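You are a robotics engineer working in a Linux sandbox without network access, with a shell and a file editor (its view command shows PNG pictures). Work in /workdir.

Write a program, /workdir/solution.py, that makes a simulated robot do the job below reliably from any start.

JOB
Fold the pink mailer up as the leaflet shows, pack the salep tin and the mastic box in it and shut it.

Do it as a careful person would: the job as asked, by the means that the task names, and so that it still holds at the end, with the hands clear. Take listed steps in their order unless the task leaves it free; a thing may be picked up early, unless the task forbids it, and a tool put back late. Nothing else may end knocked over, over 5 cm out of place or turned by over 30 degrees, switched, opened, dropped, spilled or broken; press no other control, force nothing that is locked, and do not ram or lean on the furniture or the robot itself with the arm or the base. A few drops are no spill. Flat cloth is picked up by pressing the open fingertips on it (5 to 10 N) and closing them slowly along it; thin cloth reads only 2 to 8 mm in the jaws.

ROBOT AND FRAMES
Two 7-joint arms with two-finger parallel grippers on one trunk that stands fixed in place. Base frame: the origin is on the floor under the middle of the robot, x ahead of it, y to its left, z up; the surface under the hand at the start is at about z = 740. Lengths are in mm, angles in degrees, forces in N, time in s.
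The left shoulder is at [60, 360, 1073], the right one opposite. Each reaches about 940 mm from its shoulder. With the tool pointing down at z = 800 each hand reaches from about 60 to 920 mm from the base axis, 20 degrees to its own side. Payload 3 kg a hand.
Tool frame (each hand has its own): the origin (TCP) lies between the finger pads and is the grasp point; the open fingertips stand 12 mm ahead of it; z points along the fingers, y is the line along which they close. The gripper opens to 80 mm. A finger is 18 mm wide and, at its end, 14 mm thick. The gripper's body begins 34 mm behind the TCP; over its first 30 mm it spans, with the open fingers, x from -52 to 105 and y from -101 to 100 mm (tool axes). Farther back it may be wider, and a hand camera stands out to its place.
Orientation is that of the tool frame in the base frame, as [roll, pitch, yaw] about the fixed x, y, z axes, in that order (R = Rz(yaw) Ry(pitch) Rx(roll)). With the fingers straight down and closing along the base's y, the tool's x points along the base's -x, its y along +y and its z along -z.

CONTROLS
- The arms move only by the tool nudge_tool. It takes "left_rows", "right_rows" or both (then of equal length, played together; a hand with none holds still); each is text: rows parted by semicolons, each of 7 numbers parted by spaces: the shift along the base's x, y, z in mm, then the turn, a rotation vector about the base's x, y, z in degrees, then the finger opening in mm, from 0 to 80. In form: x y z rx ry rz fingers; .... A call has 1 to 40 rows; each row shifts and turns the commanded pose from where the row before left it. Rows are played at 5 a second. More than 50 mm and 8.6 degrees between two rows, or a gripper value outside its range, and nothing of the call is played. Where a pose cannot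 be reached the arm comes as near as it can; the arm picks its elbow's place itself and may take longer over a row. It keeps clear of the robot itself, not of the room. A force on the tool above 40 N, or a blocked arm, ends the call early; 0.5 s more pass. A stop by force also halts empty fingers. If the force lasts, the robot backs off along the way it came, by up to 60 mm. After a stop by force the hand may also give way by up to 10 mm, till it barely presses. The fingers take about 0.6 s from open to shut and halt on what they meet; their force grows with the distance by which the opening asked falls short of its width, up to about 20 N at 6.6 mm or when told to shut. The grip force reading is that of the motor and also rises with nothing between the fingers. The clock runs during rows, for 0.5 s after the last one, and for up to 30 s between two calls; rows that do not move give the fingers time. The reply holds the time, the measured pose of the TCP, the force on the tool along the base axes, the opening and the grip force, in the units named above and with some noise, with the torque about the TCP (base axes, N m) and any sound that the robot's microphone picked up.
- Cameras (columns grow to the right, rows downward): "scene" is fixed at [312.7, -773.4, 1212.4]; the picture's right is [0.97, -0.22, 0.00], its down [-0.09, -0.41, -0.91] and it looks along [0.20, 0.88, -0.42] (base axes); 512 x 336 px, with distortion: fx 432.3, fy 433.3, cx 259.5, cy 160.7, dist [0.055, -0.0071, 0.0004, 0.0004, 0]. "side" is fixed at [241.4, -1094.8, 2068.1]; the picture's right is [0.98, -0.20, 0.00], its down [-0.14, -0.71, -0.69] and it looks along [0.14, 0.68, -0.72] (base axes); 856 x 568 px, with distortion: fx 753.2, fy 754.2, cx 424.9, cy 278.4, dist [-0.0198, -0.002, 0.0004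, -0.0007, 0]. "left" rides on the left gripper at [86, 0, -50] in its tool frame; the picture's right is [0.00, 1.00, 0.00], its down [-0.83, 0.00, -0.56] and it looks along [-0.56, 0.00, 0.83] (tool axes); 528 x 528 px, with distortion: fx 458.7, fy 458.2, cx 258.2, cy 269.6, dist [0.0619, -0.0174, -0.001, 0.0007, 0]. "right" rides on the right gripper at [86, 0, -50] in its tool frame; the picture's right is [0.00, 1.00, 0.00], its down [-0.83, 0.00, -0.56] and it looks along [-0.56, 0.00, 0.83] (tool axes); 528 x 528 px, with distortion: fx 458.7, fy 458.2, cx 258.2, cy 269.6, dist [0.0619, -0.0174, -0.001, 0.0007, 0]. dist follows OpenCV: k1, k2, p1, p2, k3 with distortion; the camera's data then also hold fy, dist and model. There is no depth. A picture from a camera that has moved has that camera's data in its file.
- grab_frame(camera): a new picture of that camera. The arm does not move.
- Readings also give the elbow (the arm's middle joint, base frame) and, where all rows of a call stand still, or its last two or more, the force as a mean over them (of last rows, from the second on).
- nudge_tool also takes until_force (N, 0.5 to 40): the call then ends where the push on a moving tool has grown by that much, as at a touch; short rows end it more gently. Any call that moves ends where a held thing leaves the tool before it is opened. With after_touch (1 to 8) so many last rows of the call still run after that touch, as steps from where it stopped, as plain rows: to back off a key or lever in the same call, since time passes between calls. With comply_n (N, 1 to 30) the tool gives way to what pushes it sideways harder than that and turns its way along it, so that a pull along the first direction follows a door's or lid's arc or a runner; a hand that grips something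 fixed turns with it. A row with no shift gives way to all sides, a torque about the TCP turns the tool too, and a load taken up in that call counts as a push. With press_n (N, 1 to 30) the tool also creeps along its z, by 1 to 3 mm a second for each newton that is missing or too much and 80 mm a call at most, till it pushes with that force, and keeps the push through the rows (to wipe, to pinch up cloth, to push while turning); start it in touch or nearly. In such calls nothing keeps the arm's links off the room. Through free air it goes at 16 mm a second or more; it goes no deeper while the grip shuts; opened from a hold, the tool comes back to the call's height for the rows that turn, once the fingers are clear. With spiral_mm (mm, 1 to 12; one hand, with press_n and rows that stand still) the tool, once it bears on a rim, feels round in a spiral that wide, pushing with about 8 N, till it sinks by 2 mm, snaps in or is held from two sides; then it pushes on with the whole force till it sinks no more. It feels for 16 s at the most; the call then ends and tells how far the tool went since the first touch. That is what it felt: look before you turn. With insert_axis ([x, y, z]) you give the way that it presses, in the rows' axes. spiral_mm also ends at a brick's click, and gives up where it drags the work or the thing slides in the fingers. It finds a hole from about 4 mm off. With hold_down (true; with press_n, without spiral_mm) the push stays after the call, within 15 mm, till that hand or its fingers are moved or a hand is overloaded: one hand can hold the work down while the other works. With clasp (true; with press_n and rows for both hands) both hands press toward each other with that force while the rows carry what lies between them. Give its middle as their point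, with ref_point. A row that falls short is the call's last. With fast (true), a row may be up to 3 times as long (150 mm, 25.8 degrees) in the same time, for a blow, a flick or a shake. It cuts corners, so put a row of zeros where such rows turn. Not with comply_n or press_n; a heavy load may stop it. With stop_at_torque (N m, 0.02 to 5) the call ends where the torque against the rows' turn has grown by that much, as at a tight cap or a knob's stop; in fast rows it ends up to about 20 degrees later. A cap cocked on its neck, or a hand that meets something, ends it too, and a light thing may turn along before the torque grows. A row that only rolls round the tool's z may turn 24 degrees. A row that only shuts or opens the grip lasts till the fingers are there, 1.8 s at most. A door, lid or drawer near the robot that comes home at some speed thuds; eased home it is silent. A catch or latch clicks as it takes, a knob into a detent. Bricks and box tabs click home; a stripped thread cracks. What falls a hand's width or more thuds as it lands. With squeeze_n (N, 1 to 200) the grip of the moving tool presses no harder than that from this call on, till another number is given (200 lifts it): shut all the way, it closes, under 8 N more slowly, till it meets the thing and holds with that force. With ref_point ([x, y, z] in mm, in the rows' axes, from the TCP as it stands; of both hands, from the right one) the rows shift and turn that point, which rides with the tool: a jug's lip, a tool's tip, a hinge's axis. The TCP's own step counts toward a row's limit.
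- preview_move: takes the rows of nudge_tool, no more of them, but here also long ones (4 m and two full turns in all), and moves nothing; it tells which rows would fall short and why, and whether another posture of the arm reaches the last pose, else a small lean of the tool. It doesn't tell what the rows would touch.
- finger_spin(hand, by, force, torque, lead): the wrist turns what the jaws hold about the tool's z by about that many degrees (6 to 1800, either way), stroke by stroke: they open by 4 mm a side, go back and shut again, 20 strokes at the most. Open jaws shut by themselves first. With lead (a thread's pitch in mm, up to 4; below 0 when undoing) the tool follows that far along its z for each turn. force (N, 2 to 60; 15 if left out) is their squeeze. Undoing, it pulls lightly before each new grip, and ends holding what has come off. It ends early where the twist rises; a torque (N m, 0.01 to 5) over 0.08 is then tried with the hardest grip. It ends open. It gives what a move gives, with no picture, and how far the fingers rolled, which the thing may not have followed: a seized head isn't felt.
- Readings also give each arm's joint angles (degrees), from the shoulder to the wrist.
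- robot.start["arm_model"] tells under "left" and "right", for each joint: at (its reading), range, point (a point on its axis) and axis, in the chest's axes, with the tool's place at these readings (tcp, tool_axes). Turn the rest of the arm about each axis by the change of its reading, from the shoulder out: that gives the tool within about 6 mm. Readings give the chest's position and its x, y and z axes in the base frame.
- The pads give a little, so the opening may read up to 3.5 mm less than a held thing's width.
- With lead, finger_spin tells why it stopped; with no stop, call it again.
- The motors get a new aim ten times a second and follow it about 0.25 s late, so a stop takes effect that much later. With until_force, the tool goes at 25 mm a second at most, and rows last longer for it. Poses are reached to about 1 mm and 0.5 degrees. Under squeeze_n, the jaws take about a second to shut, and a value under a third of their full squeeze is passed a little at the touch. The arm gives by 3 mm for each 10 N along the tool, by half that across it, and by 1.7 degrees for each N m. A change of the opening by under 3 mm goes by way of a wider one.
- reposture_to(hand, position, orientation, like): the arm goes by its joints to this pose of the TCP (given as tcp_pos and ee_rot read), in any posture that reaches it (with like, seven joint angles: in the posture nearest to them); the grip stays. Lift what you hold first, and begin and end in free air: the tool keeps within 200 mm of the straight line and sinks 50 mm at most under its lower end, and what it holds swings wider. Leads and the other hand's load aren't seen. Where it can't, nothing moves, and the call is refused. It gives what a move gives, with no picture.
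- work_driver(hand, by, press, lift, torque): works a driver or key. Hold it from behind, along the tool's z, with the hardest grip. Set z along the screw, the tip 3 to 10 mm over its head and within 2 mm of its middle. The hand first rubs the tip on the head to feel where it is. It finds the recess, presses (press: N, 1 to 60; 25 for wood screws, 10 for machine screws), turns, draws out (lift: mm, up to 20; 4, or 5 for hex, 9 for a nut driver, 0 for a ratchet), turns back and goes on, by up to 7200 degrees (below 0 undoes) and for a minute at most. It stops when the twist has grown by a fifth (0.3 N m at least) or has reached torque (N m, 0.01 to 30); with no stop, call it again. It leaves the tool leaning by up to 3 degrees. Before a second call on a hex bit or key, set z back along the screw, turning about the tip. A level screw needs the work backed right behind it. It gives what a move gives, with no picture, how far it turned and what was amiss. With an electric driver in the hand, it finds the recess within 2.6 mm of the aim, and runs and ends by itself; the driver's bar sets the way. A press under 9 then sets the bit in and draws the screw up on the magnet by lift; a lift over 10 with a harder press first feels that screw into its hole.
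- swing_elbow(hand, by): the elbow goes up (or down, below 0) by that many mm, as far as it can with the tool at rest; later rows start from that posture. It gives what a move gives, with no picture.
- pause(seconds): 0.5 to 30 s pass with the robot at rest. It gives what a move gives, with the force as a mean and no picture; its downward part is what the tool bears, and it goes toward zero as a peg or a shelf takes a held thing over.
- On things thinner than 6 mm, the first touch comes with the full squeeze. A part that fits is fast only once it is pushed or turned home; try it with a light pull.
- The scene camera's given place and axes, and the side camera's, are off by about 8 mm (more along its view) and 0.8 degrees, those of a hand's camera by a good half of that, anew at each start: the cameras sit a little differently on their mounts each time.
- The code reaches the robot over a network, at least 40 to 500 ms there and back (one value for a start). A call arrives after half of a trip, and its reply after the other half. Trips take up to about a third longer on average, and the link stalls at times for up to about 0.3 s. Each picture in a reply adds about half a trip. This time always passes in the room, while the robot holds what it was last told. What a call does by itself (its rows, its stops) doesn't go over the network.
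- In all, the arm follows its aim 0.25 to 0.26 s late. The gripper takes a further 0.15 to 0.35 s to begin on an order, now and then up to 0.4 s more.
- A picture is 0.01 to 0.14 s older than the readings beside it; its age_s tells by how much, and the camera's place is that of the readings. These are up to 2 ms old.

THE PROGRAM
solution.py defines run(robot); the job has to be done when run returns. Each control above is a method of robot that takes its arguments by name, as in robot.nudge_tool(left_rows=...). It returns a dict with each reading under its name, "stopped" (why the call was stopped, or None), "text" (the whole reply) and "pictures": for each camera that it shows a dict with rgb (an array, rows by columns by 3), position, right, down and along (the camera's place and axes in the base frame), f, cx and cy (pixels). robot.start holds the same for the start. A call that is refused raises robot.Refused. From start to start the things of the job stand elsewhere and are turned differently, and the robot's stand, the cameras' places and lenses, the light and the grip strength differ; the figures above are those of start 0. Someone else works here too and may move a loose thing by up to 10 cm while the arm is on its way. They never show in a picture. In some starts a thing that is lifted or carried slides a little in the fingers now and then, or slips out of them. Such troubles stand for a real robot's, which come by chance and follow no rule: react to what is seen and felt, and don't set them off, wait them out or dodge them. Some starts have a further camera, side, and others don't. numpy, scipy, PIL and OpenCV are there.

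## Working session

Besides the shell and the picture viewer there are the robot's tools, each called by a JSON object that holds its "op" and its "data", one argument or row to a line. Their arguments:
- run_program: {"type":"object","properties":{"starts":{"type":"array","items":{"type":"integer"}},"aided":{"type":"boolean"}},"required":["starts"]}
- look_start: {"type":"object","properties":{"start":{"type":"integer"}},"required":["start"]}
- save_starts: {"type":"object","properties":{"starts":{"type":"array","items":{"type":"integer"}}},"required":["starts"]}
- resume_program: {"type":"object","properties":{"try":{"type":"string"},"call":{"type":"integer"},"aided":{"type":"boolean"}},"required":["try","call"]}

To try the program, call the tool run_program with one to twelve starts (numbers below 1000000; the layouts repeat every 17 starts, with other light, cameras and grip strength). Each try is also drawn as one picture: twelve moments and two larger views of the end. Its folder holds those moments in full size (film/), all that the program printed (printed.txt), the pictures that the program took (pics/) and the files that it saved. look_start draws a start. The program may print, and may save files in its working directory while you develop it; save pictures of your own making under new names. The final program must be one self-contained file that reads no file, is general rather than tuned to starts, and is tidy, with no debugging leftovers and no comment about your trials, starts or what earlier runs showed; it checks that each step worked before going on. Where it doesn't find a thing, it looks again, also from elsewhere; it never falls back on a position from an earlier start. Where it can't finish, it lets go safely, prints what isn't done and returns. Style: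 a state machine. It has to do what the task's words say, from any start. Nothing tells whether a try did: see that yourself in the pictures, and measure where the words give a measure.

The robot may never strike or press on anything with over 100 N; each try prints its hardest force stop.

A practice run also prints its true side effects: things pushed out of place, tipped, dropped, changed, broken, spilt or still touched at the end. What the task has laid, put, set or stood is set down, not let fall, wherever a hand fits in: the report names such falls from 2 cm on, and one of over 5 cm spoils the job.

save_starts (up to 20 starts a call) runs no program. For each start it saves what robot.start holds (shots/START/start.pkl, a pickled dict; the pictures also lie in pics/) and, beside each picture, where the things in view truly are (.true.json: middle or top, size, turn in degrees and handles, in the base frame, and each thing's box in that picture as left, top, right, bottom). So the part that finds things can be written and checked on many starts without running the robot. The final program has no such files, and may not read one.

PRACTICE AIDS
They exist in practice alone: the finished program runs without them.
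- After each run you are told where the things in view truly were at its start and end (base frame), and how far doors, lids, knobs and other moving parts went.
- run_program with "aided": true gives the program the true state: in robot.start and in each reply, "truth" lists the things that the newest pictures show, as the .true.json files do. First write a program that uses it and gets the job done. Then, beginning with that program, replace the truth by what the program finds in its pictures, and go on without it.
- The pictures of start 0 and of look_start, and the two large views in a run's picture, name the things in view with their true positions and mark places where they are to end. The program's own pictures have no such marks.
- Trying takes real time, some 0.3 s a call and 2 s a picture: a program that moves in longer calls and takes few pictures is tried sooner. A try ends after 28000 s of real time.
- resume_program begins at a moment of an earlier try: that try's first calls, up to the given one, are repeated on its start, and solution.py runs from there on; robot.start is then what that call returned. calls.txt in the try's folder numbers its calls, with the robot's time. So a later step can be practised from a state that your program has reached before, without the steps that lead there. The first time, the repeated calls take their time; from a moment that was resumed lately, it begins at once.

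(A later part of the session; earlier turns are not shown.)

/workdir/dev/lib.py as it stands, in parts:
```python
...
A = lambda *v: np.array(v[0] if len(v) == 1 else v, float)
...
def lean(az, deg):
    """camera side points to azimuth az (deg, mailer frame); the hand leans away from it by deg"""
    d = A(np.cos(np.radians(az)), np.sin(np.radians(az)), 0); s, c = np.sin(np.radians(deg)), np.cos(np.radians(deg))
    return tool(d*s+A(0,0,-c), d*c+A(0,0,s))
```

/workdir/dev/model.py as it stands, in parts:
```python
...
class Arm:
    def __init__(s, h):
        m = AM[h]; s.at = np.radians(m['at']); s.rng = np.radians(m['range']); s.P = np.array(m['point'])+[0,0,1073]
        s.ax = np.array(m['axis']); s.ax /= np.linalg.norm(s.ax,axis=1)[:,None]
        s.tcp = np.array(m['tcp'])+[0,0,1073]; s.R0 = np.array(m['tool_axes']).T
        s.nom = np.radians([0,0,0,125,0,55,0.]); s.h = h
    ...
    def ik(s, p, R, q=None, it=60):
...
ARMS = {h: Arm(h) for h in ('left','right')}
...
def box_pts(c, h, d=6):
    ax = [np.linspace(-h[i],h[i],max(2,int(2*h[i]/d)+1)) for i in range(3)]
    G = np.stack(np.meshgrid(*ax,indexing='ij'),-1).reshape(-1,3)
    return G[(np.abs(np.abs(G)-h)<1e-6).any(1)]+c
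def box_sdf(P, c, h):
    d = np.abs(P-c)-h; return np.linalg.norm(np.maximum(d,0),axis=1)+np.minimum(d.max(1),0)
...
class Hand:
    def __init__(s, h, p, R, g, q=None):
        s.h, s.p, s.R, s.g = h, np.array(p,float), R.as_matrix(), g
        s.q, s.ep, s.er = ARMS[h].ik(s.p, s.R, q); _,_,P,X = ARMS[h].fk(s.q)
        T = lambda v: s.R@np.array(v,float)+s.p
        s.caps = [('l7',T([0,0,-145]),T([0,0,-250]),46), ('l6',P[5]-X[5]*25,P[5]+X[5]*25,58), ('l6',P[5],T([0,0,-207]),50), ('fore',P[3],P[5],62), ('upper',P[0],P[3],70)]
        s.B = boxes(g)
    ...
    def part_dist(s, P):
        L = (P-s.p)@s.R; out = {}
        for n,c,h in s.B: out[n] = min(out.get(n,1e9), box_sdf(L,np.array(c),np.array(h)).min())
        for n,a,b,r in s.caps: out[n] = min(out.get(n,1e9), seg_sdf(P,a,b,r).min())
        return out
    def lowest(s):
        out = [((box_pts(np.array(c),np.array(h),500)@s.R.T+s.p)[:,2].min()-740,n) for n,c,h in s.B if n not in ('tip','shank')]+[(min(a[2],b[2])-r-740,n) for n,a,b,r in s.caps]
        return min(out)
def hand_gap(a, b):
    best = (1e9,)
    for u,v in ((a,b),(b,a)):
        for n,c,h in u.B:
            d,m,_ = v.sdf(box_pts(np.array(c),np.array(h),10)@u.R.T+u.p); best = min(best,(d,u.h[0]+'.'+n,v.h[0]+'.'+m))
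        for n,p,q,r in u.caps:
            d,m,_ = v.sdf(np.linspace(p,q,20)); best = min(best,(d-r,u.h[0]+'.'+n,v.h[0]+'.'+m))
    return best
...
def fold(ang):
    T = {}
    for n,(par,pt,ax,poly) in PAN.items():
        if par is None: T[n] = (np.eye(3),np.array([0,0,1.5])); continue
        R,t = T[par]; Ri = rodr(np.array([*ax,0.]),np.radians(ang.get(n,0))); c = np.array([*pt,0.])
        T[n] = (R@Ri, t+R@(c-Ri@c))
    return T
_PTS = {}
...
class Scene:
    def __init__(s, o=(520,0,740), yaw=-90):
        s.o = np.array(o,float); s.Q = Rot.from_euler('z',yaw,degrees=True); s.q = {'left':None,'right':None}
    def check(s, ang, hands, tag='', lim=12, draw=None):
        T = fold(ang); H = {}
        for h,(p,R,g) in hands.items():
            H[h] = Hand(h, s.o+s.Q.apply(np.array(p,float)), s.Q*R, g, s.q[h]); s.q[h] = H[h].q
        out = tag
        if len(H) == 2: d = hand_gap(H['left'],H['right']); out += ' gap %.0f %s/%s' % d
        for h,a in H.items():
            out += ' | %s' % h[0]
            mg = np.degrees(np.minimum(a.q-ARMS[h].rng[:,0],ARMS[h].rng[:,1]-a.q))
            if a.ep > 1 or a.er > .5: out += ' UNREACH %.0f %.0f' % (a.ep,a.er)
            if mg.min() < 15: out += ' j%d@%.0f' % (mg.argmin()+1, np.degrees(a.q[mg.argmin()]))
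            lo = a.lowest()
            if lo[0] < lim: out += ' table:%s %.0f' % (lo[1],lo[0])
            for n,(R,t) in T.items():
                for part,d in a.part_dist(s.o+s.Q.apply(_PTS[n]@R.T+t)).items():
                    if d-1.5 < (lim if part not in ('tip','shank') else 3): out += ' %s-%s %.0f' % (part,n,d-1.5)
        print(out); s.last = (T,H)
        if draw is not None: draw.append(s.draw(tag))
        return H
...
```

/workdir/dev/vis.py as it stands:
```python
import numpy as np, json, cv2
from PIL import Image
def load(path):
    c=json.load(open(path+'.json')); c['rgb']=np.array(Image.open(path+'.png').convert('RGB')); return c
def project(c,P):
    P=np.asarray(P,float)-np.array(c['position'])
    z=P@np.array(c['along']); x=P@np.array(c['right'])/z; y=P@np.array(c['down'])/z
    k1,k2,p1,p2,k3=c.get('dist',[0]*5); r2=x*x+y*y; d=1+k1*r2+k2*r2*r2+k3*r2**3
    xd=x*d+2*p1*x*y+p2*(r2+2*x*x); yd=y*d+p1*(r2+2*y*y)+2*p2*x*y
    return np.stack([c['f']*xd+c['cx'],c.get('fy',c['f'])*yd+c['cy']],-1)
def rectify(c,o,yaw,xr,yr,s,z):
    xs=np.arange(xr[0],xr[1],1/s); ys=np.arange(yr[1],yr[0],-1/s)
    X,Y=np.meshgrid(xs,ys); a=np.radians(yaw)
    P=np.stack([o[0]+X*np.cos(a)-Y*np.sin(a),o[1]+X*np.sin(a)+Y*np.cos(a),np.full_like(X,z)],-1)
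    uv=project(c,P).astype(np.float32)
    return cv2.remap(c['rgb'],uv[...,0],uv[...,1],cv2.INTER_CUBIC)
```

```bash
cd /workdir; python3 - <<'EOF'
s=open('dev/model.py').read()
s=s.replace('''    def lowest(s):
        out = [((box_pts(np.array(c),np.array(h),500)@s.R.T+s.p)[:,2].min()-740,n) for n,c,h in s.B if n not in ('tip','shank')]+[(min(a[2],b[2])-r-740,n) for n,a,b,r in s.caps]
        return min(out)''','''    def lowest(s, edge=0):
        T = lambda P: np.minimum(box_sdf(P,np.array([edge+500,0,700]),np.array([500,900,40])), box_sdf(P,np.array([0,0,700]),np.array([165,900,40]))).min()
        out = [(T(box_pts(np.array(c),np.array(h),8)@s.R.T+s.p),n) for n,c,h in s.B if n not in ('tip','shank')]+[(T(np.linspace(a,b,8))-r,n) for n,a,b,r in s.caps]
        return min(out)''')
s=s.replace("def __init__(s, o=(520,0,740), yaw=-90):","def __init__(s, o=(520,0,740), yaw=-90, edge=0):\n        s.edge = edge")
s=s.replace("lo = a.lowest()","lo = a.lowest(s.edge)")
open('dev/model.py','w').write(s)
EOF
cat > t3.py <<'EOF'
import sys; sys.path.insert(0,'dev')
from model import *; from lib import *
from PIL import Image
D=[]
for edge in (240,450):
 for name,RH,ph in (('in',lean(0,35),[-45,10,18]),('out',lean(180,-20),[-35,10,16])):
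  S=Scene((edge+92,0,740),-90,edge); RP = lean(90, 35); X=45
  for th in (-18,30,90,120):
    t=np.radians(th); r=46;c = A(X, -56.6-r*np.cos(t)-1.5*np.sin(t), 1.5+r*np.sin(t)-1.5*np.cos(t))
    H=S.check({'F':max(th,0)}, {'left':(ph,RH,50),'right':(c-RP.apply([9,0,12.4]),RP,0)},'%d %s %d'%(edge,name,th),draw=D if th==120 and edge==240 else None)
  print([np.degrees(H[h].q).round() for h in H])
Image.fromarray(np.vstack(D)).save('pics/a.png')
EOF
python3 t3.py
```

```text
240 in -18 gap 31 r.slab/l.slab | l tip-base 1 | r table:block -4 tip-F -0 shank-F -3
240 in 30 gap 23 r.slab/l.slab | l tip-base 1 slab-F 9 slab-lfe 10 | r tip-F -5
240 in 90 gap 6 l.slab/r.slab | l tip-base 1 slab-F -19 slab-lfe -11 | r tip-F 1
240 in 120 gap -4 r.slab/l.slab | l tip-base 1 slab-F -13 shank-F -7 slab-lfe -7 | r tip-F 1
[array([ 38.,  23.,   8., 144., 120.,  24.,  17.]), array([  50.,   15.,    8.,  152., -102.,   32.,  -24.])]
240 out -18 gap 17 l.l6/r.l6 | l tip-base -1 | r table:block -4 tip-F -0 shank-F -3
240 out 30 gap 21 r.l6/l.fore | l tip-base -1 | r tip-F -5
240 out 90 gap -15 r.slab/l.slab | l tip-base -1 slab-F -15 slab-lfe 11 | r tip-F 1
240 out 120 gap -19 r.slab/l.slab | l tip-base -1 slab-F -9 shank-F -8 | r tip-F 1
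[array([  45.,   26.,   10.,  140.,  102.,    8., -138.]), array([  50.,   15.,    8.,  152., -102.,   32.,  -24.])]
450 in -18 gap 31 r.slab/l.slab | l tip-base 1 | r tip-F -0 shank-F -3
450 in 30 gap 23 r.slab/l.slab | l tip-base 1 slab-F 9 slab-lfe 10 | r tip-F -5
450 in 90 gap 6 l.slab/r.slab | l tip-base 1 slab-F -19 slab-lfe -11 | r tip-F 1
450 in 120 gap -4 r.slab/l.slab | l tip-base 1 slab-F -13 shank-F -7 slab-lfe -7 | r tip-F 1
[array([ 19.,  38.,  11., 118.,  74.,  25.,  48.]), array([  31.,   28.,    4.,  129., -108.,   22.,  -42.])]
450 out -18 gap 29 r.slab/l.slab | l tip-base -1 | r tip-F -0 shank-F -3
450 out 30 gap 23 r.slab/l.slab | l tip-base -1 | r tip-F -5
450 out 90 gap -15 r.slab/l.slab | l tip-base -1 slab-F -15 slab-lfe 11 | r tip-F 1
450 out 120 gap -19 r.slab/l.slab | l tip-base -1 slab-F -9 shank-F -8 | r tip-F 1
[array([ 18.,  38.,  15., 120.,  34.,  15., -93.]), array([  31.,   28.,    4.,  129., -108.,   22.,  -42.])]
```

```bash
cd /workdir; cat > t4.py <<'EOF'
import sys; sys.path.insert(0,'dev')
from model import *; from lib import *
for h in ARMS:
    print(h, np.degrees(ARMS[h].rng).round().tolist())
    for p in ([500,0,760],[330,0,760],[500,200*(1 if h=='left' else -1),760]):
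      for seq in (range(180,-91,-45), range(180,451,45)):
        q=None; out=[]
        for az in seq:
            q,ep,er=ARMS[h].ik(A(p),lean(az,0).as_matrix(),q); out.append('%d:%.0f%s'%(az,np.degrees(q[6]),'!' if er>1 else ''))
        print(p,out)
EOF
python3 t4.py
```

```text
left [[-164.0, 164.0], [-99.0, 99.0], [-164.0, 164.0], [6.0, 174.0], [-164.0, 164.0], [-33.0, 179.0], [-209.0, 119.0]]
[500, 0, 760] ['180:46', '135:1', '90:-44', '45:-89', '0:-134', '-45:-179', '-90:-209!']
[500, 0, 760] ['180:46', '225:88', '270:119', '315:119!', '360:119!', '405:119!', '450:119!']
[330, 0, 760] ['180:66', '135:21', '90:-24', '45:-69', '0:-114', '-45:-159', '-90:-204']
[330, 0, 760] ['180:66', '225:107', '270:119!', '315:119!', '360:119!', '405:119!', '450:119!']
[500, 200, 760] ['180:26', '135:-19', '90:-64', '45:-109', '0:-154', '-45:-199', '-90:-209!']
[500, 200, 760] ['180:26', '225:67', '270:112', '315:119!', '360:119!', '405:119!', '450:119!']
right [[-164.0, 164.0], [-99.0, 99.0], [-164.0, 164.0], [6.0, 174.0], [-164.0, 164.0], [-33.0, 179.0], [-209.0, 119.0]]
[500, 0, 760] ['180:45', '135:88', '90:119', '45:119!', '0:119!', '-45:119!', '-90:119!']
[500, 0, 760] ['180:45', '225:1', '270:-44', '315:-89', '360:-134', '405:-179', '450:-209!']
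[330, 0, 760] ['180:64', '135:107', '90:119!', '45:119!', '0:119!', '-45:119!', '-90:119!']
[330, 0, 760] ['180:64', '225:21', '270:-24', '315:-69', '360:-114', '405:-159', '450:-204']
[500, -200, 760] ['180:22', '135:67', '90:112', '45:119!', '0:119!', '-45:119!', '-90:119!']
[500, -200, 760] ['180:22', '225:-19', '270:-64', '315:-109', '360:-154', '405:-199', '450:-209!']
```

```bash
cd /workdir; cat > dev/core.py <<'EOF'
import time
from dataclasses import dataclass, replace

import cv2
import numpy as np
from scipy.spatial.transform import Rotation

TABLE = 740.0
LEFT, RIGHT = -1, 1
NAME = {LEFT: 'left', RIGHT: 'right'}
UPRIGHT = Rotation.from_euler('x', 180, degrees=True)
DOWN = [0, 0, -1]


def vec(*v):
    return np.array(v, float)


def sin(a):
    return np.sin(np.radians(a))


def cos(a):
    return np.cos(np.radians(a))


def wrap(a, middle=0.0):
    return (a - middle + 180) % 360 - 180 + middle


def attitude(az, lean, tilt):
    """The camera's side faces az; the fingers point towards it by lean and to its left by tilt."""
    return Rotation.from_euler('ZYX', [az, -lean, tilt], degrees=True) * UPRIGHT


@dataclass(frozen=True)
class Pose:
    p: np.ndarray
    az: float
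    lean: float = 0.0
    tilt: float = 0.0
    grip: float = None

    @property
    def R(self):
        return attitude(self.az, self.lean, self.tilt)

    def moved(self, d):
        return replace(self, p=self.p + d)

    def up(self, dz):
        return self.moved(vec(0, 0, dz))

    def opened(self, grip):
        return replace(self, grip=grip)


@dataclass(frozen=True)
class Frame:
    """A place on the table. In the mailer's, x runs along the long side and y towards the lid."""
    x: float
    y: float
    yaw: float

    def along(self, x, y, z=0.0):
        return vec(x * cos(self.yaw) - y * sin(self.yaw), x * sin(self.yaw) + y * cos(self.yaw), z)

    def point(self, x, y, z=0.0):
        return vec(self.x, self.y, TABLE) + self.along(x, y, z)

    def local(self, p):
        return Frame(0, 0, -self.yaw).along(*(p - vec(self.x, self.y, TABLE)))

    def pose(self, side, at, az, lean=0.0, tilt=0.0, grip=None, ref=(0, 0, 0)):
        """The pose that brings the tool's point ref to at; written for the right, mirrored for the left."""
        pose = Pose(self.point(side * at[0], at[1], at[2]), self.yaw + (az if side == RIGHT else 180 - az),
                    lean, side * tilt, grip)
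        return pose.moved(-pose.R.apply(vec(ref[0], side * ref[1], ref[2])))


class Hands:
    """Turns ways through poses into rows and keeps track of the commanded poses."""

    def __init__(self, robot):
        self.robot = robot
        self.reply = robot.start
        self.aim = {}
        for side in NAME:
            self.aim[side] = self.measured(side).opened(float(np.clip(round(self.opening(side)), 0, 80)))

    def read(self, side, what):
        return np.array(self.reply[f'{NAME[side]}_{what}'], float)

    def opening(self, side):
        return float(self.read(side, 'opening'))

    def measured(self, side):
        turn = Rotation.from_euler('xyz', self.read(side, 'ee_rot'), degrees=True) * UPRIGHT.inv()
        az, pitch, tilt = turn.as_euler('ZYX', degrees=True)
        return Pose(self.read(side, 'tcp_pos'), wrap(az, -120 * side), -pitch, tilt)

    def rows(self, side, way, step, turn):
        here, rows = self.aim[side], []
        for goal in way:
            goal = replace(goal, az=wrap(goal.az, -120 * side), grip=here.grip if goal.grip is None else goal.grip)
            shift = goal.p - here.p
            angles = vec(here.az, here.lean, here.tilt)
            swing = vec(goal.az, goal.lean, goal.tilt) - angles
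            n = int(max(1, np.ceil(np.linalg.norm(shift) / step - 1e-6), np.ceil(np.abs(swing).sum() / turn - 1e-6)))
            for i in range(n):
                before, after = attitude(*angles + swing * i / n), attitude(*angles + swing * (i + 1) / n)
                rows.append([*shift / n, *(after * before.inv()).as_rotvec(degrees=True), goal.grip])
            here = goal
        return rows, here

    def move(self, ways, step=45.0, turn=8.0, wait=0, **options):
        """Plays a way (a list of poses) for each hand named. True if nothing stopped it."""
        plans = {side: self.rows(side, way, step, turn) for side, way in ways.items()}
        n = max(len(rows) for rows, _ in plans.values()) + wait
        for rows, end in plans.values():
            rows += [[0] * 6 + [end.grip]] * (n - len(rows))
        for i in range(0, n, 40):
            text = {f'{NAME[side]}_rows': ';'.join(' '.join(f'{v:.3f}' for v in row) for row in rows[i:i + 40])
                    for side, (rows, _) in plans.items()}
            self.reply = self.robot.nudge_tool(**text, **options)
            if self.reply['stopped']:
                break
        for side, (_, end) in plans.items():
            if self.reply['stopped']:
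                end = self.measured(side).opened(end.grip)
            elif 'press_n' in options:
                axis = vec(*options['insert_axis'])
                end = end.moved(axis * (axis @ (self.measured(side).p - end.p)))
            self.aim[side] = end
        return not self.reply['stopped']

    def press(self, sides, force, axis=DOWN, rows=5, **options):
        return self.move({side: [self.aim[side]] for side in sides}, wait=rows - 1, press_n=force,
                         insert_axis=list(map(float, axis)), **options)


EOF
cat > dev/dbg.py <<'EOF'
# ---- development only
import inspect
fm = lambda v: '['+' '.join('%.1f' % x for x in v)+']'
SHORT = {'front wall':'F','back wall':'B','lid':'LID','tuck flap':'T','left front ear':'lfe','right front ear':'rfe','left back ear':'lbe','right back ear':'rbe',
 'left outer wall':'lo','left wall top':'lt','left inner wall':'li','right outer wall':'ro','right wall top':'rt','right inner wall':'ri','left lid wing':'lw','right lid wing':'rw'}
class Spy:
    def __init__(s, robot):
        s.robot = robot; s.start = robot.start; s.Refused = robot.Refused; s.n = 0; s.tr = {}; s.take(robot.start); s.tag = ''
    def take(s, r):
        s.fresh = set()
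        for t in r.get('truth', []): s.tr[t['name']] = t; s.fresh.add(t['name'])
    def frame(s):
        m = s.tr['pink mailer']; yaw = m['yaw']
        ax = [t['axis'] for n, t in s.tr.items() if n in s.fresh and n.endswith(('front wall', 'back wall', 'outer wall'))]
        if ax: yaw += np.mean([0]+[(np.degrees(np.arctan2(a[1], a[0]))-yaw+45) % 90-45 for a in ax])
        return Frame(m['centre'][0], m['centre'][1], yaw)
    def angle(s, k):
        return [s.tr['pink mailer '+n]['now'] for n, v in SHORT.items() if v == k][0]
    def ang(s):
        m = s.tr.get('pink mailer')
        if not m: return ''
        return ' '.join('%s=%.0f' % (v, s.tr['pink mailer '+k]['now']) for k, v in SHORT.items() if 'pink mailer '+k in s.fresh and abs(s.tr['pink mailer '+k]['now']) >= 1) + \
          ' | m %s y%d t%s' % ([int(v) for v in m.get('centre')], m.get('yaw'), m.get('tilt'))
    def __getattr__(s, name):
        def call(**kw):
            r = getattr(s.robot, name)(**kw); s.n += 1; s.take(r); out = []
            fr = [f for f in inspect.stack(0)[1:] if f.function not in ('move', 'press', 'call')][0]
            F = s.frame() if 'pink mailer' in s.tr else Frame(0, 0, 0)
            for h in ('left', 'right'):
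                if h+'_rows' in kw or kw.get('hand') == h:
                    out.append('%s%s f%s g%.0f' % (h[0].upper(), fm(F.local(np.array(r[h+'_tcp_pos']))), fm(Frame(0,0,-F.yaw).along(*r[h+'_force'])), r[h+'_opening']))
            snd = [l[:170] for l in r['text'].split('\n') if not l.startswith(('left_', 'right_', 'chest', 'clock', 'stops so far')) and "joints allow" not in l] if name != 'grab_frame' else [kw['camera']]
            print('#%d %s:%d%s t=%.0f %s | %s %s' % (s.n, fr.function, fr.f_lineno, s.tag, r.get('clock', 0), ' '.join(out), s.ang(), ' / '.join(snd))); s.tag = ''
            return r
        return call
EOF
cat > dev/s1.py <<'EOF'
TIP = (9, 0, 12.4)
def slide_flat(H, F, goals):
    out = RIGHT if sin(F.yaw) < 0 or abs(wrap(F.yaw+90)) < 135 else LEFT
    turn = wrap(goals[0].yaw - F.yaw)
    corner = 1 if turn < 0 else -1
    def spots(G, slack, z):
        return {s: G.pose(s, (146+slack, -s*corner*(71.5+slack), z), 0, grip=0) for s in NAME}
    high = max(H.aim[s].p[2] for s in NAME)-TABLE
    H.move({s: [spots(F, 7, 150)[s]] for s in NAME})
    H.move({s: [spots(F, 7, 40)[s]] for s in NAME}, wait=1)
    H.move({s: [spots(F, 7, 18)[s]] for s in NAME}, step=6)
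    H.press(NAME, 2.5, rows=6)
    z = np.mean([H.aim[s].p[2] for s in NAME])-TABLE
    way = [spots(F, k, z) for k in (4, 1.5)]
    for G in goals:
        turn = wrap(G.yaw-F.yaw)
        n = int(np.ceil((np.hypot(G.x-F.x, G.y-F.y)+abs(turn)*2.9)/8))
        way += [spots(Frame(F.x+(G.x-F.x)*u, F.y+(G.y-F.y)*u, F.yaw+turn*u), 1.5, z) for u in np.arange(1, n+1)/n]
        F = G
    H.move({s: [w[s] for w in way] for s in NAME}, press_n=2.5, insert_axis=DOWN)
    H.move({s: [spots(F, 5, 25)[s], spots(F, 5, 90)[s]] for s in NAME})

def behind(th, r):
    """the point under a wall at angle th, r from its crease: (outwards, up)"""
    return r*cos(th)+1.5*sin(th), 1.5+r*sin(th)-1.5*cos(th)

def front_wall(H, F, spy):
    X = 50
    BACK = (-9, 0, 12.4)
    hold = lambda z: F.pose(LEFT, (35, 20, z), 90, grip=60)
    H.move({LEFT: [hold(90), hold(40)], RIGHT: [F.pose(RIGHT, (X, -128, 70), -90, -12, grip=0, ref=BACK), F.pose(RIGHT, (X, -124, 15), -90, -12, ref=BACK)]}, wait=1)
    H.move({LEFT: [hold(20)], RIGHT: [F.pose(RIGHT, (X, -117, -13), -90, -12, ref=BACK)]}, step=6)
    H.press([LEFT], 20, hold_down=True)
    H.press([RIGHT], 4, F.along(0, 1), rows=6)
    p0 = H.aim[RIGHT]
    arc = [p0.moved(F.along(0, 57.6*(1-cos(a)), 57.6*sin(a))) for a in range(5, 31, 5)]
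    H.move({RIGHT: arc}, press_n=4, insert_axis=list(F.along(0, cos(15), -sin(15))))
    def C(th, r=46):
        d, z = behind(th, r)
        return F.pose(RIGHT, (X, -56.6-d, z), -90, -np.interp(th, (30, 110), (12, 30)), ref=BACK)
    H.move({RIGHT: [C(50, 40), C(60, 44), C(70), C(80), C(90)]})
    H.move({RIGHT: [C(70), C(45)]}, step=15)
    for th, w in ((105, 0), (120, 0), (120, 30), (130, 0)):
        spy.tag = ' to %d' % th
        H.move({RIGHT: [C(t) for t in np.arange(th-40, th+1, 10)]}, step=12, wait=w+1)
        H.move({RIGHT: [C(th-25), C(th-50)]}, step=12)
    H.move({RIGHT: [H.aim[RIGHT]]}, wait=25)

def run(robot):
    spy = Spy(robot); H = Hands(spy)
    EDGE = 277
    F = spy.frame()
    slide_flat(H, F, [Frame(EDGE+215, 0, -90), Frame(EDGE+92, 0, -90)])
    front_wall(H, spy.frame(), spy)
EOF
cat > b.sh <<'EOF'
#!/bin/bash
cd /workdir; cat dev/core.py dev/dbg.py "$@" > solution.py; python3 -m py_compile solution.py
EOF
./b.sh dev/s1.py
cat > t6.py <<'EOF'
# table edges from the rectified side pictures
import sys; sys.path.insert(0,'dev')
from vis import *
for s in range(17):
    c=load('shots/%d/pics/000_side'%s); T={t['name']:t for t in json.load(open('shots/%d/pics/000_side.true.json'%s))['things']}
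    im=rectify(c,(0,0),-90,(-400,450),(180,520),1,740).astype(float)
    g=np.median(im[...,1],axis=1); d=g[:-4]-g[4:]; i=d.argmax()
    print(s, 'edge',520-i-2, [(k[:4],T[k]['centre'][:2],T[k]['yaw']) for k in ('pink mailer','salep tin','mastic box') if k in T])
EOF
python3 t6.py
```

```text
0 edge 243 [('pink', [422.0, 156.0], -135.0), ('sale', [363.0, 364.0], -112.0), ('mast', [492.0, -273.0], 178.0)]
1 edge 384 [('pink', [657.0, -51.0], -161.0), ('sale', [603.0, 325.0], -173.0), ('mast', [484.0, -397.0], 33.0)]
2 edge 452 [('pink', [635.0, 32.0], 173.0), ('sale', [743.0, 387.0], 138.0), ('mast', [591.0, -413.0], -172.0)]
3 edge 307 [('pink', [558.0, -9.0], -119.0), ('sale', [528.0, 354.0], 127.0), ('mast', [531.0, -325.0], -71.0)]
4 edge 302 [('pink', [564.0, 6.0], -46.0), ('sale', [504.0, 283.0], -65.0), ('mast', [443.0, -236.0], 41.0)]
5 edge 356 [('pink', [547.0, -9.0], -127.0), ('sale', [637.0, 335.0], 74.0), ('mast', [562.0, -356.0], 74.0)]
6 edge 295 [('pink', [534.0, -22.0], 150.0), ('sale', [535.0, 218.0], 93.0), ('mast', [455.0, -439.0], 58.0)]
7 edge 295 [('pink', [586.0, 116.0], -126.0), ('sale', [474.0, 420.0], 127.0), ('mast', [498.0, -180.0], 18.0)]
8 edge 392 [('pink', [636.0, -12.0], 10.0), ('sale', [531.0, 414.0], -121.0), ('mast', [541.0, -232.0], -79.0)]
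9 edge 302 [('pink', [505.0, -98.0], -55.0), ('sale', [405.0, 304.0], -161.0), ('mast', [366.0, -429.0], 97.0)]
10 edge 295 [('pink', [575.0, 128.0], -163.0), ('sale', [505.0, 453.0], -89.0), ('mast', [412.0, -145.0], 135.0)]
11 edge 309 [('pink', [477.0, 75.0], -31.0), ('sale', [445.0, 422.0], -39.0), ('mast', [396.0, -109.0], -28.0)]
12 edge 250 [('pink', [462.0, -149.0], -94.0), ('sale', [428.0, 313.0], -166.0), ('mast', [364.0, -468.0], -57.0)]
13 edge 282 [('pink', [570.0, 213.0], -97.0), ('sale', [495.0, 503.0], -112.0), ('mast', [473.0, -193.0], -170.0)]
14 edge 430 [('pink', [600.0, -2.0], 30.0), ('sale', [677.0, 289.0], 65.0), ('mast', [685.0, -333.0], 76.0)]
15 edge 355 [('pink', [599.0, 77.0], 180.0), ('sale', [537.0, 322.0], 17.0), ('mast', [590.0, -238.0], 162.0)]
16 edge 398 [('pink', [585.0, 81.0], -91.0), ('sale', [654.0, 350.0], 132.0), ('mast', [658.0, -283.0], -135.0)]
```

```bash
cd /workdir; sed -i 's/EDGE = 277/EDGE = 354/' dev/s1.py; ./b.sh dev/s1.py
```

```text
(no output)
```

{"op": "run_program", "data": {
  "starts": [5],
  "aided": true
}}

```text
start 5: the program crashed; ended at 4 s after 1 calls; force stops 0; side effects: none; picture: runs/022_start5/film.png
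truly, at the start (base frame, mm): pink mailer middle [547.0, -9.0, 741.0], turned -127.0 degrees; salep tin middle [637.0, 335.0, 748.0], turned 74.0 degrees; pink mailer inside top [550.0, -12.0, 743.0], turned -127.0 degrees; mastic box middle [562.0, -356.0, 748.0], turned 74.0 degrees; pink mailer left front ear middle [546.0, 129.0, 741.0], turned to -0.0 degrees (shut 90.0, open 0.0); pink mailer front wall middle [479.0, 42.0, 741.0], turned to 0.0 degrees (shut 90.0, open 0.0); pink mailer left outer wall middle [617.0, 85.0, 741.0], turned to -0.0 degrees (shut 90.0, open 0.0); pink mailer left wall top middle [637.0, 110.0, 741.0], turned to 0.0 degrees (shut 90.0, open 0.0); pink mailer left inner wall middle [656.0, 136.0, 741.0], turned to 0.0 degrees (shut 90.0, open 0.0); pink mailer right lid wing middle [624.0, -190.0, 741.0], turned to 0.0 degrees (shut 90.0, open 0.0); pink mailer right back ear middle [548.0, -148.0, 741.0], turned to 0.0 degrees (shut 90.0, open 0.0); pink mailer right inner wall middle [437.0, -154.0, 741.0], turned to 0.0 degrees (shut 90.0, open 0.0); pink mailer right front ear middle [413.0, -46.0, 741.0], turned to -0.0 degrees (shut 90.0, open 0.0); pink mailer left back ear middle [680.0, 28.0, 741.0], turned to 0.0 degrees (shut 90.0, open 0.0); pink mailer right wall top middle [456.0, -129.0, 741.0], turned to 0.0 degrees (shut 90.0, open 0.0); pink mailer lid middle [682.0, -111.0, 741.0], turned to -0.0 degrees (shut 90.0, open 0.0)
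truly, at the end (base frame, mm): pink mailer middle [547.0, -9.0, 741.0], turned -127.0 degrees; salep tin middle [637.0, 335.0, 748.0], turned 74.0 degrees; pink mailer inside top [550.0, -12.0, 743.0], turned -127.0 degrees; mastic box middle [562.0, -356.0, 748.0], turned 74.0 degrees; pink mailer right back ear middle [548.0, -148.0, 741.0], turned to 0.0 degrees (shut 90.0, open 0.0); pink mailer left front ear middle [546.0, 129.0, 741.0], turned to -0.0 degrees (shut 90.0, open 0.0); pink mailer left wall top middle [637.0, 110.0, 741.0], turned to 0.0 degrees (shut 90.0, open 0.0); pink mailer right wall top middle [456.0, -129.0, 741.0], turned to 0.0 degrees (shut 90.0, open 0.0); pink mailer left inner wall middle [656.0, 136.0, 741.0], turned to 0.0 degrees (shut 90.0, open 0.0); pink mailer right inner wall middle [437.0, -154.0, 741.0], turned to 0.0 degrees (shut 90.0, open 0.0); pink mailer left outer wall middle [617.0, 85.0, 741.0], turned to -0.0 degrees (shut 90.0, open 0.0); pink mailer right outer wall middle [476.0, -103.0, 741.0], turned to -0.0 degrees (shut 90.0, open 0.0); pink mailer right lid wing middle [624.0, -190.0, 741.0], turned to 0.0 degrees (shut 90.0, open 0.0); pink mailer back wall middle [615.0, -61.0, 741.0], turned to -0.0 degrees (shut 90.0, open 0.0); pink mailer front wall middle [479.0, 42.0, 741.0], turned to 0.0 degrees (shut 90.0, open 0.0); pink mailer left back ear middle [680.0, 28.0, 741.0], turned to 0.0 degrees (shut 90.0, open 0.0)
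truly, parts that move: pink mailer left front ear turns from 90 (shut) to 0 (open) degrees: -0 at the start, -0 to -0 on the way, -0 at the end; pink mailer front wall turns from 90 (shut) to 0 (open) degrees: 0 at the start, 0 to 0 on the way, 0 at the end; pink mailer left outer wall turns from 90 (shut) to 0 (open) degrees: -0 at the start, -0 to -0 on the way, -0 at the end; pink mailer left wall top turns from 90 (shut) to 0 (open) degrees: 0 at the start, 0 to 0 on the way, 0 at the end; pink mailer left inner wall turns from 90 (shut) to 0 (open) degrees: 0 at the start, 0 to 0 on the way, 0 at the end; pink mailer right lid wing turns from 90 (shut) to 0 (open) degrees: 0 at the start, 0 to 0 on the way, 0 at the end; pink mailer right back ear turns from 90 (shut) to 0 (open) degrees: 0 at the start, 0 to 0 on the way, 0 at the end; pink mailer right inner wall turns from 90 (shut) to 0 (open) degrees: 0 at the start, 0 to 0 on the way, 0 at the end
Traceback (most recent call last):
  File "solution.py", line 229, in run
    slide_flat(H, F, [Frame(EDGE+215, 0, -90), Frame(EDGE+92, 0, -90)])
    ~~~~~~~~~~^^^^^^^^^^^^^^^^^^^^^^^^^^^^^^^^^^^^^^^^^^^^^^^^^^^^^^^^^
  File "solution.py", line 185, in slide_flat
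    H.move({s: [spots(F, 7, 150)[s]] for s in NAME})
    ~~~~~~^^^^^^^^^^^^^^^^^^^^^^^^^^^^^^^^^^^^^^^^^^
  File "solution.py", line 125, in move
    self.reply = self.robot.nudge_tool(**text, **options)
                 ~~~~~~~~~~~~~~~~~~~~~^^^^^^^^^^^^^^^^^^^
  File "solution.py", line 174, in call
    print('#%d %s:%d%s t=%.0f %s | %s %s' % (s.n, fr.function, fr.f_lineno, s.tag, r.get('clock', 0), ' '.join(out), s.ang(), ' / '.join(snd))); s.tag = ''
                                                               ^^^^^^^^^^^
AttributeError: 'FrameInfo' object has no attribute 'f_lineno'. Did you mean: 'lineno'?
```

```bash
cd /workdir; cat $(ls -d runs/* | tail -1)/printed.txt | head -20
```

```text
Traceback (most recent call last):
  File "solution.py", line 229, in run
    slide_flat(H, F, [Frame(EDGE+215, 0, -90), Frame(EDGE+92, 0, -90)])
    ~~~~~~~~~~^^^^^^^^^^^^^^^^^^^^^^^^^^^^^^^^^^^^^^^^^^^^^^^^^^^^^^^^^
  File "solution.py", line 185, in slide_flat
    H.move({s: [spots(F, 7, 150)[s]] for s in NAME})
    ~~~~~~^^^^^^^^^^^^^^^^^^^^^^^^^^^^^^^^^^^^^^^^^^
  File "solution.py", line 125, in move
    self.reply = self.robot.nudge_tool(**text, **options)
                 ~~~~~~~~~~~~~~~~~~~~~^^^^^^^^^^^^^^^^^^^
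  File "solution.py", line 174, in call
    print('#%d %s:%d%s t=%.0f %s | %s %s' % (s.n, fr.function, fr.f_lineno, s.tag, r.get('clock', 0), ' '.join(out), s.ang(), ' / '.join(snd))); s.tag = ''
                                                               ^^^^^^^^^^^
AttributeError: 'FrameInfo' object has no attribute 'f_lineno'. Did you mean: 'lineno'?
```

```bash
cd /workdir; sed -i 's/fr.f_lineno/fr.lineno/' dev/dbg.py
python3 - <<'EOF'
s=open('/workdir/dev/dbg.py').read()
s=s.replace("    def angle(s, k):","""    def expect(s, F=None, **angles):
        if hasattr(s.robot, 'expect'): s.robot.expect(F, angles); s.take(s.robot.reply())
    def angle(s, k):""")
open('/workdir/dev/dbg.py','w').write(s)
EOF
cat > dry.py <<'EOF'
"""dry.py START [yaw x y]: plays solution.py on a kinematic stand-in and reports clearances."""
import sys, pickle, json, runpy, copy; sys.path.insert(0,'dev')
from model import *
EDGES=[240,380,450,305,300,354,293,293,390,300,293,307,248,280,430,353,396]
class Refused(Exception): pass
class Fake:
    Refused=Refused
    def __init__(s,n):
        s.start=pickle.load(open('shots/%d/start.pkl'%n,'rb')); s.edge=EDGES[n]; s.t=0; s.ang={}
        s.truth=[t for t in json.load(open('shots/%d/pics/000_side.true.json'%n))['things'] if t['name'] in('pink mailer','salep tin','mastic box')]
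        s.start['truth']=s.truth
        s.P={h:[np.array(s.start[h+'_tcp_pos'],float),Rot.from_euler('xyz',s.start[h+'_ee_rot'],degrees=True),s.start[h+'_opening']] for h in ARMS}
        s.q={h:np.radians(s.start[h+'_joint angles']) for h in ARMS}
    def expect(s,F,ang):
        m=[t for t in s.truth if t['name']=='pink mailer'][0]
        if F is not None: m['centre']=[F.x,F.y,741]; m['yaw']=F.yaw
        s.ang.update(ang)
    def reply(s,txt=''):
        r=dict(clock=s.t,stopped=None,text=txt,truth=s.truth,pictures=s.start['pictures'])
        for h,(p,R,g) in s.P.items():
            r.update({h+'_tcp_pos':p.tolist(),h+'_ee_rot':R.as_euler('xyz',degrees=True).tolist(),h+'_opening':g,h+'_force':[0,0,0],h+'_grip_force':0,h+'_joint angles':np.degrees(s.q[h]).tolist()})
        return r
    def grab_frame(s,camera): return s.reply()
    def pause(s,seconds): s.t+=seconds; return s.reply()
    def nudge_tool(s,**kw):
        rows={h:np.array([[float(v) for v in r.split()] for r in kw[h+'_rows'].split(';')]) for h in ARMS if h+'_rows' in kw}
        n=len(next(iter(rows.values()))); assert n<=40; worst={}
        def note(k,v,txt):
            if k not in worst or v<worst[k][0]: worst[k]=(v,txt)
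        m=[t for t in s.truth if t['name']=='pink mailer'][0]; o=np.array([*m['centre'][:2],740.]); Q=Rot.from_euler('z',m['yaw'],degrees=True)
        for i in range(n):
            for h,R in rows.items():
                assert np.linalg.norm(R[i,:3])<=50.01 and np.linalg.norm(R[i,3:6])<=8.6 and 0<=R[i,6]<=80, R[i]
                s.P[h]=[s.P[h][0]+R[i,:3],Rot.from_rotvec(R[i,3:6],degrees=True)*s.P[h][1],R[i,6]]
            if i%3 and i<n-1: continue
            H={h:Hand(h,*s.P[h],s.q[h]) for h in ARMS}
            for h in H: s.q[h]=H[h].q
            d=hand_gap(H['left'],H['right'])
            if d[0]<30: note('gap',d[0],'GAP %.0f %s/%s@%d'%(*d,i))
            for h in rows:
                a=H[h]; mg=np.degrees(np.minimum(a.q-ARMS[h].rng[:,0],ARMS[h].rng[:,1]-a.q))
                if a.ep>1 or a.er>.5: note(h+'u',-a.ep,'UNREACH %s %.0f %.0f@%d'%(h[0],a.ep,a.er,i))
                if mg.min()<10: note(h+'j',mg.min(),'%s.j%d=%.0f@%d'%(h[0],mg.argmin()+1,np.degrees(a.q[mg.argmin()]),i))
                lo=a.lowest(s.edge)
                if lo[0]<10: note(h+'t',lo[0],'%s.%s-table %.0f@%d'%(h[0],lo[1],lo[0],i))
                for k,(R,t) in fold(s.ang).items():
                    for part,d in a.part_dist(o+Q.apply(_PTS[k]@R.T+t)).items():
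                        if part not in('tip','shank') and d-1.5<5: note(h+k,d,'%s.%s-%s %.0f@%d'%(h[0],part,k,d-1.5,i))
        s.t+=n*.2+.8
        return s.reply('; '.join(v[1] for v in worst.values()))
from model import _PTS
runpy.run_path('solution.py')['run'](Fake(int(sys.argv[1])))
EOF
sed -i 's/^    front_wall(H, spy.frame(), spy)/    spy.expect(Frame(EDGE+92, 0, -90))\n    front_wall(H, spy.frame(), spy)/' dev/s1.py; ./b.sh dev/s1.py; time python3 dry.py 5
```

```text
#1 slide_flat:187 t=4 L[-153.0 -78.5 150.0] f[-0.0 0.0 0.0] g0 R[153.0 78.5 150.0] f[-0.0 0.0 0.0] g0 |  | m [547, -9, 741] y-127 t0 
#2 slide_flat:188 t=6 L[-153.0 -78.5 40.0] f[-0.0 0.0 0.0] g0 R[153.0 78.5 40.0] f[-0.0 0.0 0.0] g0 |  | m [547, -9, 741] y-127 t0 
#3 slide_flat:189 t=7 L[-153.0 -78.5 18.0] f[-0.0 0.0 0.0] g0 R[153.0 78.5 18.0] f[-0.0 0.0 0.0] g0 |  | m [547, -9, 741] y-127 t0 
#4 slide_flat:190 t=9 L[-153.0 -78.5 18.0] f[-0.0 0.0 0.0] g0 R[153.0 78.5 18.0] f[-0.0 0.0 0.0] g0 |  | m [547, -9, 741] y-127 t0 
#5 slide_flat:198 t=17 L[-20.3 -233.2 18.0] f[-0.0 0.0 0.0] g0 R[127.5 61.0 18.0] f[-0.0 0.0 0.0] g0 |  | m [547, -9, 741] y-127 t0 
#6 slide_flat:199 t=18 L[-21.0 -238.1 90.0] f[-0.0 0.0 0.0] g0 R[128.2 65.9 90.0] f[-0.0 0.0 0.0] g0 |  | m [547, -9, 741] y-127 t0 
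#7 front_wall:209 t=22 L[-35.0 20.0 40.0] f[0.0 0.0 0.0] g60 R[50.0 -135.4 25.3] f[0.0 0.0 0.0] g0 |  | m [446, 0, 741] y-90 t0 UNREACH r 0 1@15; r.j7=119@15
#8 front_wall:210 t=24 L[-35.0 20.0 20.0] f[0.0 0.0 0.0] g60 R[50.0 -128.4 -2.7] f[0.0 0.0 0.0] g0 |  | m [446, 0, 741] y-90 t0 UNREACH r 0 8@3; r.j7=119@0
#9 front_wall:211 t=26 L[-35.0 20.0 20.0] f[0.0 0.0 0.0] g60 |  | m [446, 0, 741] y-90 t0 
#10 front_wall:212 t=28 R[50.0 -128.4 -2.7] f[0.0 0.0 0.0] g0 |  | m [446, 0, 741] y-90 t0 UNREACH r 0 10@0; r.j7=119@0
#11 front_wall:215 t=30 R[50.0 -120.7 26.1] f[0.0 0.0 0.0] g0 |  | m [446, 0, 741] y-90 t0 UNREACH r 0 8@0; r.j7=119@0
#12 front_wall:219 t=32 R[50.0 -71.6 54.8] f[0.0 0.0 0.0] g0 |  | m [446, 0, 741] y-90 t0 GAP 14 l.l6/r.bump@4; UNREACH r 0 15@4; r.j7=119@0
#13 front_wall:220 t=33 R[50.0 -102.2 42.5] f[0.0 0.0 0.0] g0 |  | m [446, 0, 741] y-90 t0 GAP 15 r.bump/l.l6@0; UNREACH r 0 12@0; r.j7=119@0
#14 front_wall:223 to 105 t=36 R[50.0 -60.0 52.8] f[0.0 0.0 0.0] g0 |  | m [446, 0, 741] y-90 t0 GAP 13 l.l6/r.bump@6; UNREACH r 0 19@6; r.j7=119@0
#15 front_wall:224 t=37 R[50.0 -96.5 47.4] f[0.0 0.0 0.0] g0 |  | m [446, 0, 741] y-90 t0 GAP 14 l.l6/r.bump@0; UNREACH r 0 16@0; r.j7=119@0
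#16 front_wall:223 to 120 t=39 R[50.0 -48.9 48.3] f[0.0 0.0 0.0] g0 |  | m [446, 0, 741] y-90 t0 GAP 10 r.bump/l.l6@6; UNREACH r 0 20@6; r.j7=119@0
#17 front_wall:224 t=41 R[50.0 -86.6 52.6] f[0.0 0.0 0.0] g0 |  | m [446, 0, 741] y-90 t0 GAP 11 r.bump/l.l6@0; UNREACH r 0 18@0; r.j7=119@0
#18 front_wall:223 to 120 t=49 R[50.0 -48.9 48.3] f[0.0 0.0 0.0] g0 |  | m [446, 0, 741] y-90 t0 GAP 10 r.bump/l.l6@6; UNREACH r 0 20@24; r.j7=119@0
#19 front_wall:224 t=51 R[50.0 -86.6 52.6] f[0.0 0.0 0.0] g0 |  | m [446, 0, 741] y-90 t0 GAP 11 r.bump/l.l6@0; UNREACH r 0 18@0; r.j7=119@0
#20 front_wall:223 to 130 t=53 R[50.0 -42.2 43.9] f[0.0 0.0 0.0] g0 |  | m [446, 0, 741] y-90 t0 GAP 8 r.slab/l.block@6; UNREACH r 0 19@6; r.j7=119@0
#21 front_wall:224 t=54 R[50.0 -79.2 54.4] f[0.0 0.0 0.0] g0 |  | m [446, 0, 741] y-90 t0 GAP 10 r.bump/l.l6@0; UNREACH r 0 19@0; r.j7=119@0
#22 front_wall:225 t=60 R[50.0 -79.2 54.4] f[0.0 0.0 0.0] g0 |  | m [446, 0, 741] y-90 t0 GAP 15 r.bump/l.l6@0; UNREACH r 0 11@15; r.j7=119@0
real	0m13.712s
user	0m13.734s
sys	0m0.145s
```

```bash
cd /workdir; python3 - <<'EOF'
s=open('/workdir/dev/s1.py').read()
s=s.replace("X = 50","X = 58").replace("BACK = (-9, 0, 12.4)","BACK = TIP").replace("(35, 20, z), 90, grip=60","(40, 22, z), 90, grip=70")
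s=s.replace("-90, -12,","90, 20,").replace("-90, -np.interp(th, (30, 110), (12, 30))","90, np.interp(th, (30, 110), (20, 40))")
s=s.replace("(X, -117, -13)","(X, -114, -13)").replace("(X, -124, 15)","(X, -124, 15)")
s=s.replace("    for th, w in ((105","    spy.expect(F=None, **{}); spy.robot.__dict__.get('ang',{}).update(F=120)\n    for th, w in ((105")
open('/workdir/dev/s1.py','w').write(s)
EOF
sed -i 's/def expect(s, F=None, \*\*angles)/def expect(s, G=None, **angles)/; s/s.robot.expect(F, angles)/s.robot.expect(G, angles)/; s/if hasattr(s.robot, .expect.)/if type(s.robot).__name__ == "Fake"/' dev/dbg.py
sed -i "s/    spy.expect(F=None.*/    spy.expect(F=120)/" dev/s1.py
./b.sh dev/s1.py; python3 dry.py 5 | cut -d'|' -f1,3 | tail -16; sed -i 's/EDGE = 354/EDGE = 240/' solution.py;  python3 dry.py 0 | cut -d'|' -f1,3; ./b.sh dev/s1.py
```

```text
#7 front_wall:209 t=23 L[-40.0 22.0 40.0] f[0.0 0.0 0.0] g70 R[58.0 -136.7 23.6] f[0.0 0.0 0.0] g0 | m [446, 0, 741] y-90 t0 GAP 9 l.slab/r.slab@6
#8 front_wall:210 t=24 L[-40.0 22.0 20.0] f[0.0 0.0 0.0] g70 R[58.0 -126.7 -4.4] f[0.0 0.0 0.0] g0 | m [446, 0, 741] y-90 t0 
#9 front_wall:211 t=26 L[-40.0 22.0 20.0] f[0.0 0.0 0.0] g70 | m [446, 0, 741] y-90 t0 
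#10 front_wall:212 t=28 R[58.0 -126.7 -4.4] f[0.0 0.0 0.0] g0 | m [446, 0, 741] y-90 t0 
#11 front_wall:215 t=30 R[58.0 -119.0 24.4] f[0.0 0.0 0.0] g0 | m [446, 0, 741] y-90 t0 
#12 front_wall:219 t=32 R[58.0 -72.6 52.5] f[0.0 0.0 0.0] g0 | m [446, 0, 741] y-90 t0 GAP 13 r.cam/l.bump@4
#13 front_wall:220 t=34 R[58.0 -103.4 40.7] f[0.0 0.0 0.0] g0 | m [446, 0, 741] y-90 t0 GAP 17 r.cam/l.bump@0
#14 front_wall:224 to 105 t=36 R[58.0 -60.9 50.4] f[0.0 0.0 0.0] g0 | m [446, 0, 741] y-90 t0 GAP 8 r.cam/l.bump@6
#15 front_wall:225 t=37 R[58.0 -97.8 45.5] f[0.0 0.0 0.0] g0 | m [446, 0, 741] y-90 t0 GAP 12 r.cam/l.bump@0
#16 front_wall:224 to 120 t=40 R[58.0 -49.8 45.8] f[0.0 0.0 0.0] g0 | m [446, 0, 741] y-90 t0 GAP -1 r.cam/l.bump@6
#17 front_wall:225 t=41 R[58.0 -87.7 50.4] f[0.0 0.0 0.0] g0 | m [446, 0, 741] y-90 t0 GAP 5 r.cam/l.bump@0
#18 front_wall:224 to 120 t=49 R[58.0 -49.8 45.8] f[0.0 0.0 0.0] g0 | m [446, 0, 741] y-90 t0 GAP -1 r.cam/l.bump@6
#19 front_wall:225 t=51 R[58.0 -87.7 50.4] f[0.0 0.0 0.0] g0 | m [446, 0, 741] y-90 t0 GAP 5 r.cam/l.bump@0
#20 front_wall:224 to 130 t=53 R[58.0 -43.0 41.4] f[0.0 0.0 0.0] g0 | m [446, 0, 741] y-90 t0 GAP -7 r.cam/l.bump@6
#21 front_wall:225 t=55 R[58.0 -80.3 52.2] f[0.0 0.0 0.0] g0 | m [446, 0, 741] y-90 t0 GAP 0 r.cam/l.bump@0
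#22 front_wall:226 t=61 R[58.0 -80.3 52.2] f[0.0 0.0 0.0] g0 | m [446, 0, 741] y-90 t0 GAP 17 r.cam/l.bump@0
#1 slide_flat:187 t=4 L[-153.0 -78.5 150.0] f[-0.0 0.0 0.0] g0 R[153.0 78.5 150.0] f[-0.0 0.0 0.0] g0 | m [422, 156, 741] y-135 t0 
#2 slide_flat:188 t=6 L[-153.0 -78.5 40.0] f[-0.0 0.0 0.0] g0 R[153.0 78.5 40.0] f[-0.0 0.0 0.0] g0 | m [422, 156, 741] y-135 t0 
#3 slide_flat:189 t=7 L[-153.0 -78.5 18.0] f[-0.0 0.0 0.0] g0 R[153.0 78.5 18.0] f[-0.0 0.0 0.0] g0 | m [422, 156, 741] y-135 t0 
#4 slide_flat:190 t=9 L[-153.0 -78.5 18.0] f[-0.0 0.0 0.0] g0 R[153.0 78.5 18.0] f[-0.0 0.0 0.0] g0 | m [422, 156, 741] y-135 t0 
#5 slide_flat:198 t=18 L[39.7 -27.7 18.0] f[-0.0 0.0 0.0] g0 R[145.1 284.1 18.0] f[-0.0 0.0 0.0] g0 | m [422, 156, 741] y-135 t0 
#6 slide_flat:198 t=22 L[121.3 -109.2 18.0] f[-0.0 0.0 0.0] g0 R[226.6 202.6 18.0] f[-0.0 0.0 0.0] g0 | m [422, 156, 741] y-135 t0 l.j4=171@14
#7 slide_flat:199 t=23 L[121.3 -114.2 90.0] f[-0.0 0.0 0.0] g0 R[226.6 207.5 90.0] f[-0.0 0.0 0.0] g0 | m [422, 156, 741] y-135 t0 l.j4=174@2; UNREACH l 21 2@2
#8 front_wall:209 t=28 L[-40.0 22.0 40.0] f[0.0 0.0 0.0] g70 R[58.0 -136.7 23.6] f[0.0 0.0 0.0] g0 | m [332, 0, 741] y-90 t0 l.j4=174@0; GAP 9 l.slab/r.slab@6
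#9 front_wall:210 t=29 L[-40.0 22.0 20.0] f[0.0 0.0 0.0] g70 R[58.0 -126.7 -4.4] f[0.0 0.0 0.0] g0 | m [332, 0, 741] y-90 t0 
#10 front_wall:211 t=31 L[-40.0 22.0 20.0] f[0.0 0.0 0.0] g70 | m [332, 0, 741] y-90 t0 
#11 front_wall:212 t=33 R[58.0 -126.7 -4.4] f[0.0 0.0 0.0] g0 | m [332, 0, 741] y-90 t0 
#12 front_wall:215 t=35 R[58.0 -119.0 24.4] f[0.0 0.0 0.0] g0 | m [332, 0, 741] y-90 t0 
#13 front_wall:219 t=37 R[58.0 -72.6 52.5] f[0.0 0.0 0.0] g0 | m [332, 0, 741] y-90 t0 GAP 13 r.cam/l.bump@4
#14 front_wall:220 t=39 R[58.0 -103.4 40.7] f[0.0 0.0 0.0] g0 | m [332, 0, 741] y-90 t0 GAP 17 r.cam/l.bump@0
#15 front_wall:224 to 105 t=41 R[58.0 -60.9 50.4] f[0.0 0.0 0.0] g0 | m [332, 0, 741] y-90 t0 GAP 8 r.cam/l.bump@6
#16 front_wall:225 t=42 R[58.0 -97.8 45.5] f[0.0 0.0 0.0] g0 | m [332, 0, 741] y-90 t0 GAP 12 r.cam/l.bump@0
#17 front_wall:224 to 120 t=45 R[58.0 -49.8 45.8] f[0.0 0.0 0.0] g0 | m [332, 0, 741] y-90 t0 GAP -1 r.cam/l.bump@6
#18 front_wall:225 t=46 R[58.0 -87.7 50.4] f[0.0 0.0 0.0] g0 | m [332, 0, 741] y-90 t0 GAP 5 r.cam/l.bump@0
#19 front_wall:224 to 120 t=54 R[58.0 -49.8 45.8] f[0.0 0.0 0.0] g0 | m [332, 0, 741] y-90 t0 GAP -1 r.cam/l.bump@6
#20 front_wall:225 t=56 R[58.0 -87.7 50.4] f[0.0 0.0 0.0] g0 | m [332, 0, 741] y-90 t0 GAP 5 r.cam/l.bump@0
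#21 front_wall:224 to 130 t=58 R[58.0 -43.0 41.4] f[0.0 0.0 0.0] g0 | m [332, 0, 741] y-90 t0 GAP -7 r.cam/l.bump@6
#22 front_wall:225 t=60 R[58.0 -80.3 52.2] f[0.0 0.0 0.0] g0 | m [332, 0, 741] y-90 t0 GAP 0 r.cam/l.bump@0
#23 front_wall:226 t=66 R[58.0 -80.3 52.2] f[0.0 0.0 0.0] g0 | m [332, 0, 741] y-90 t0 GAP 17 r.cam/l.bump@0
```

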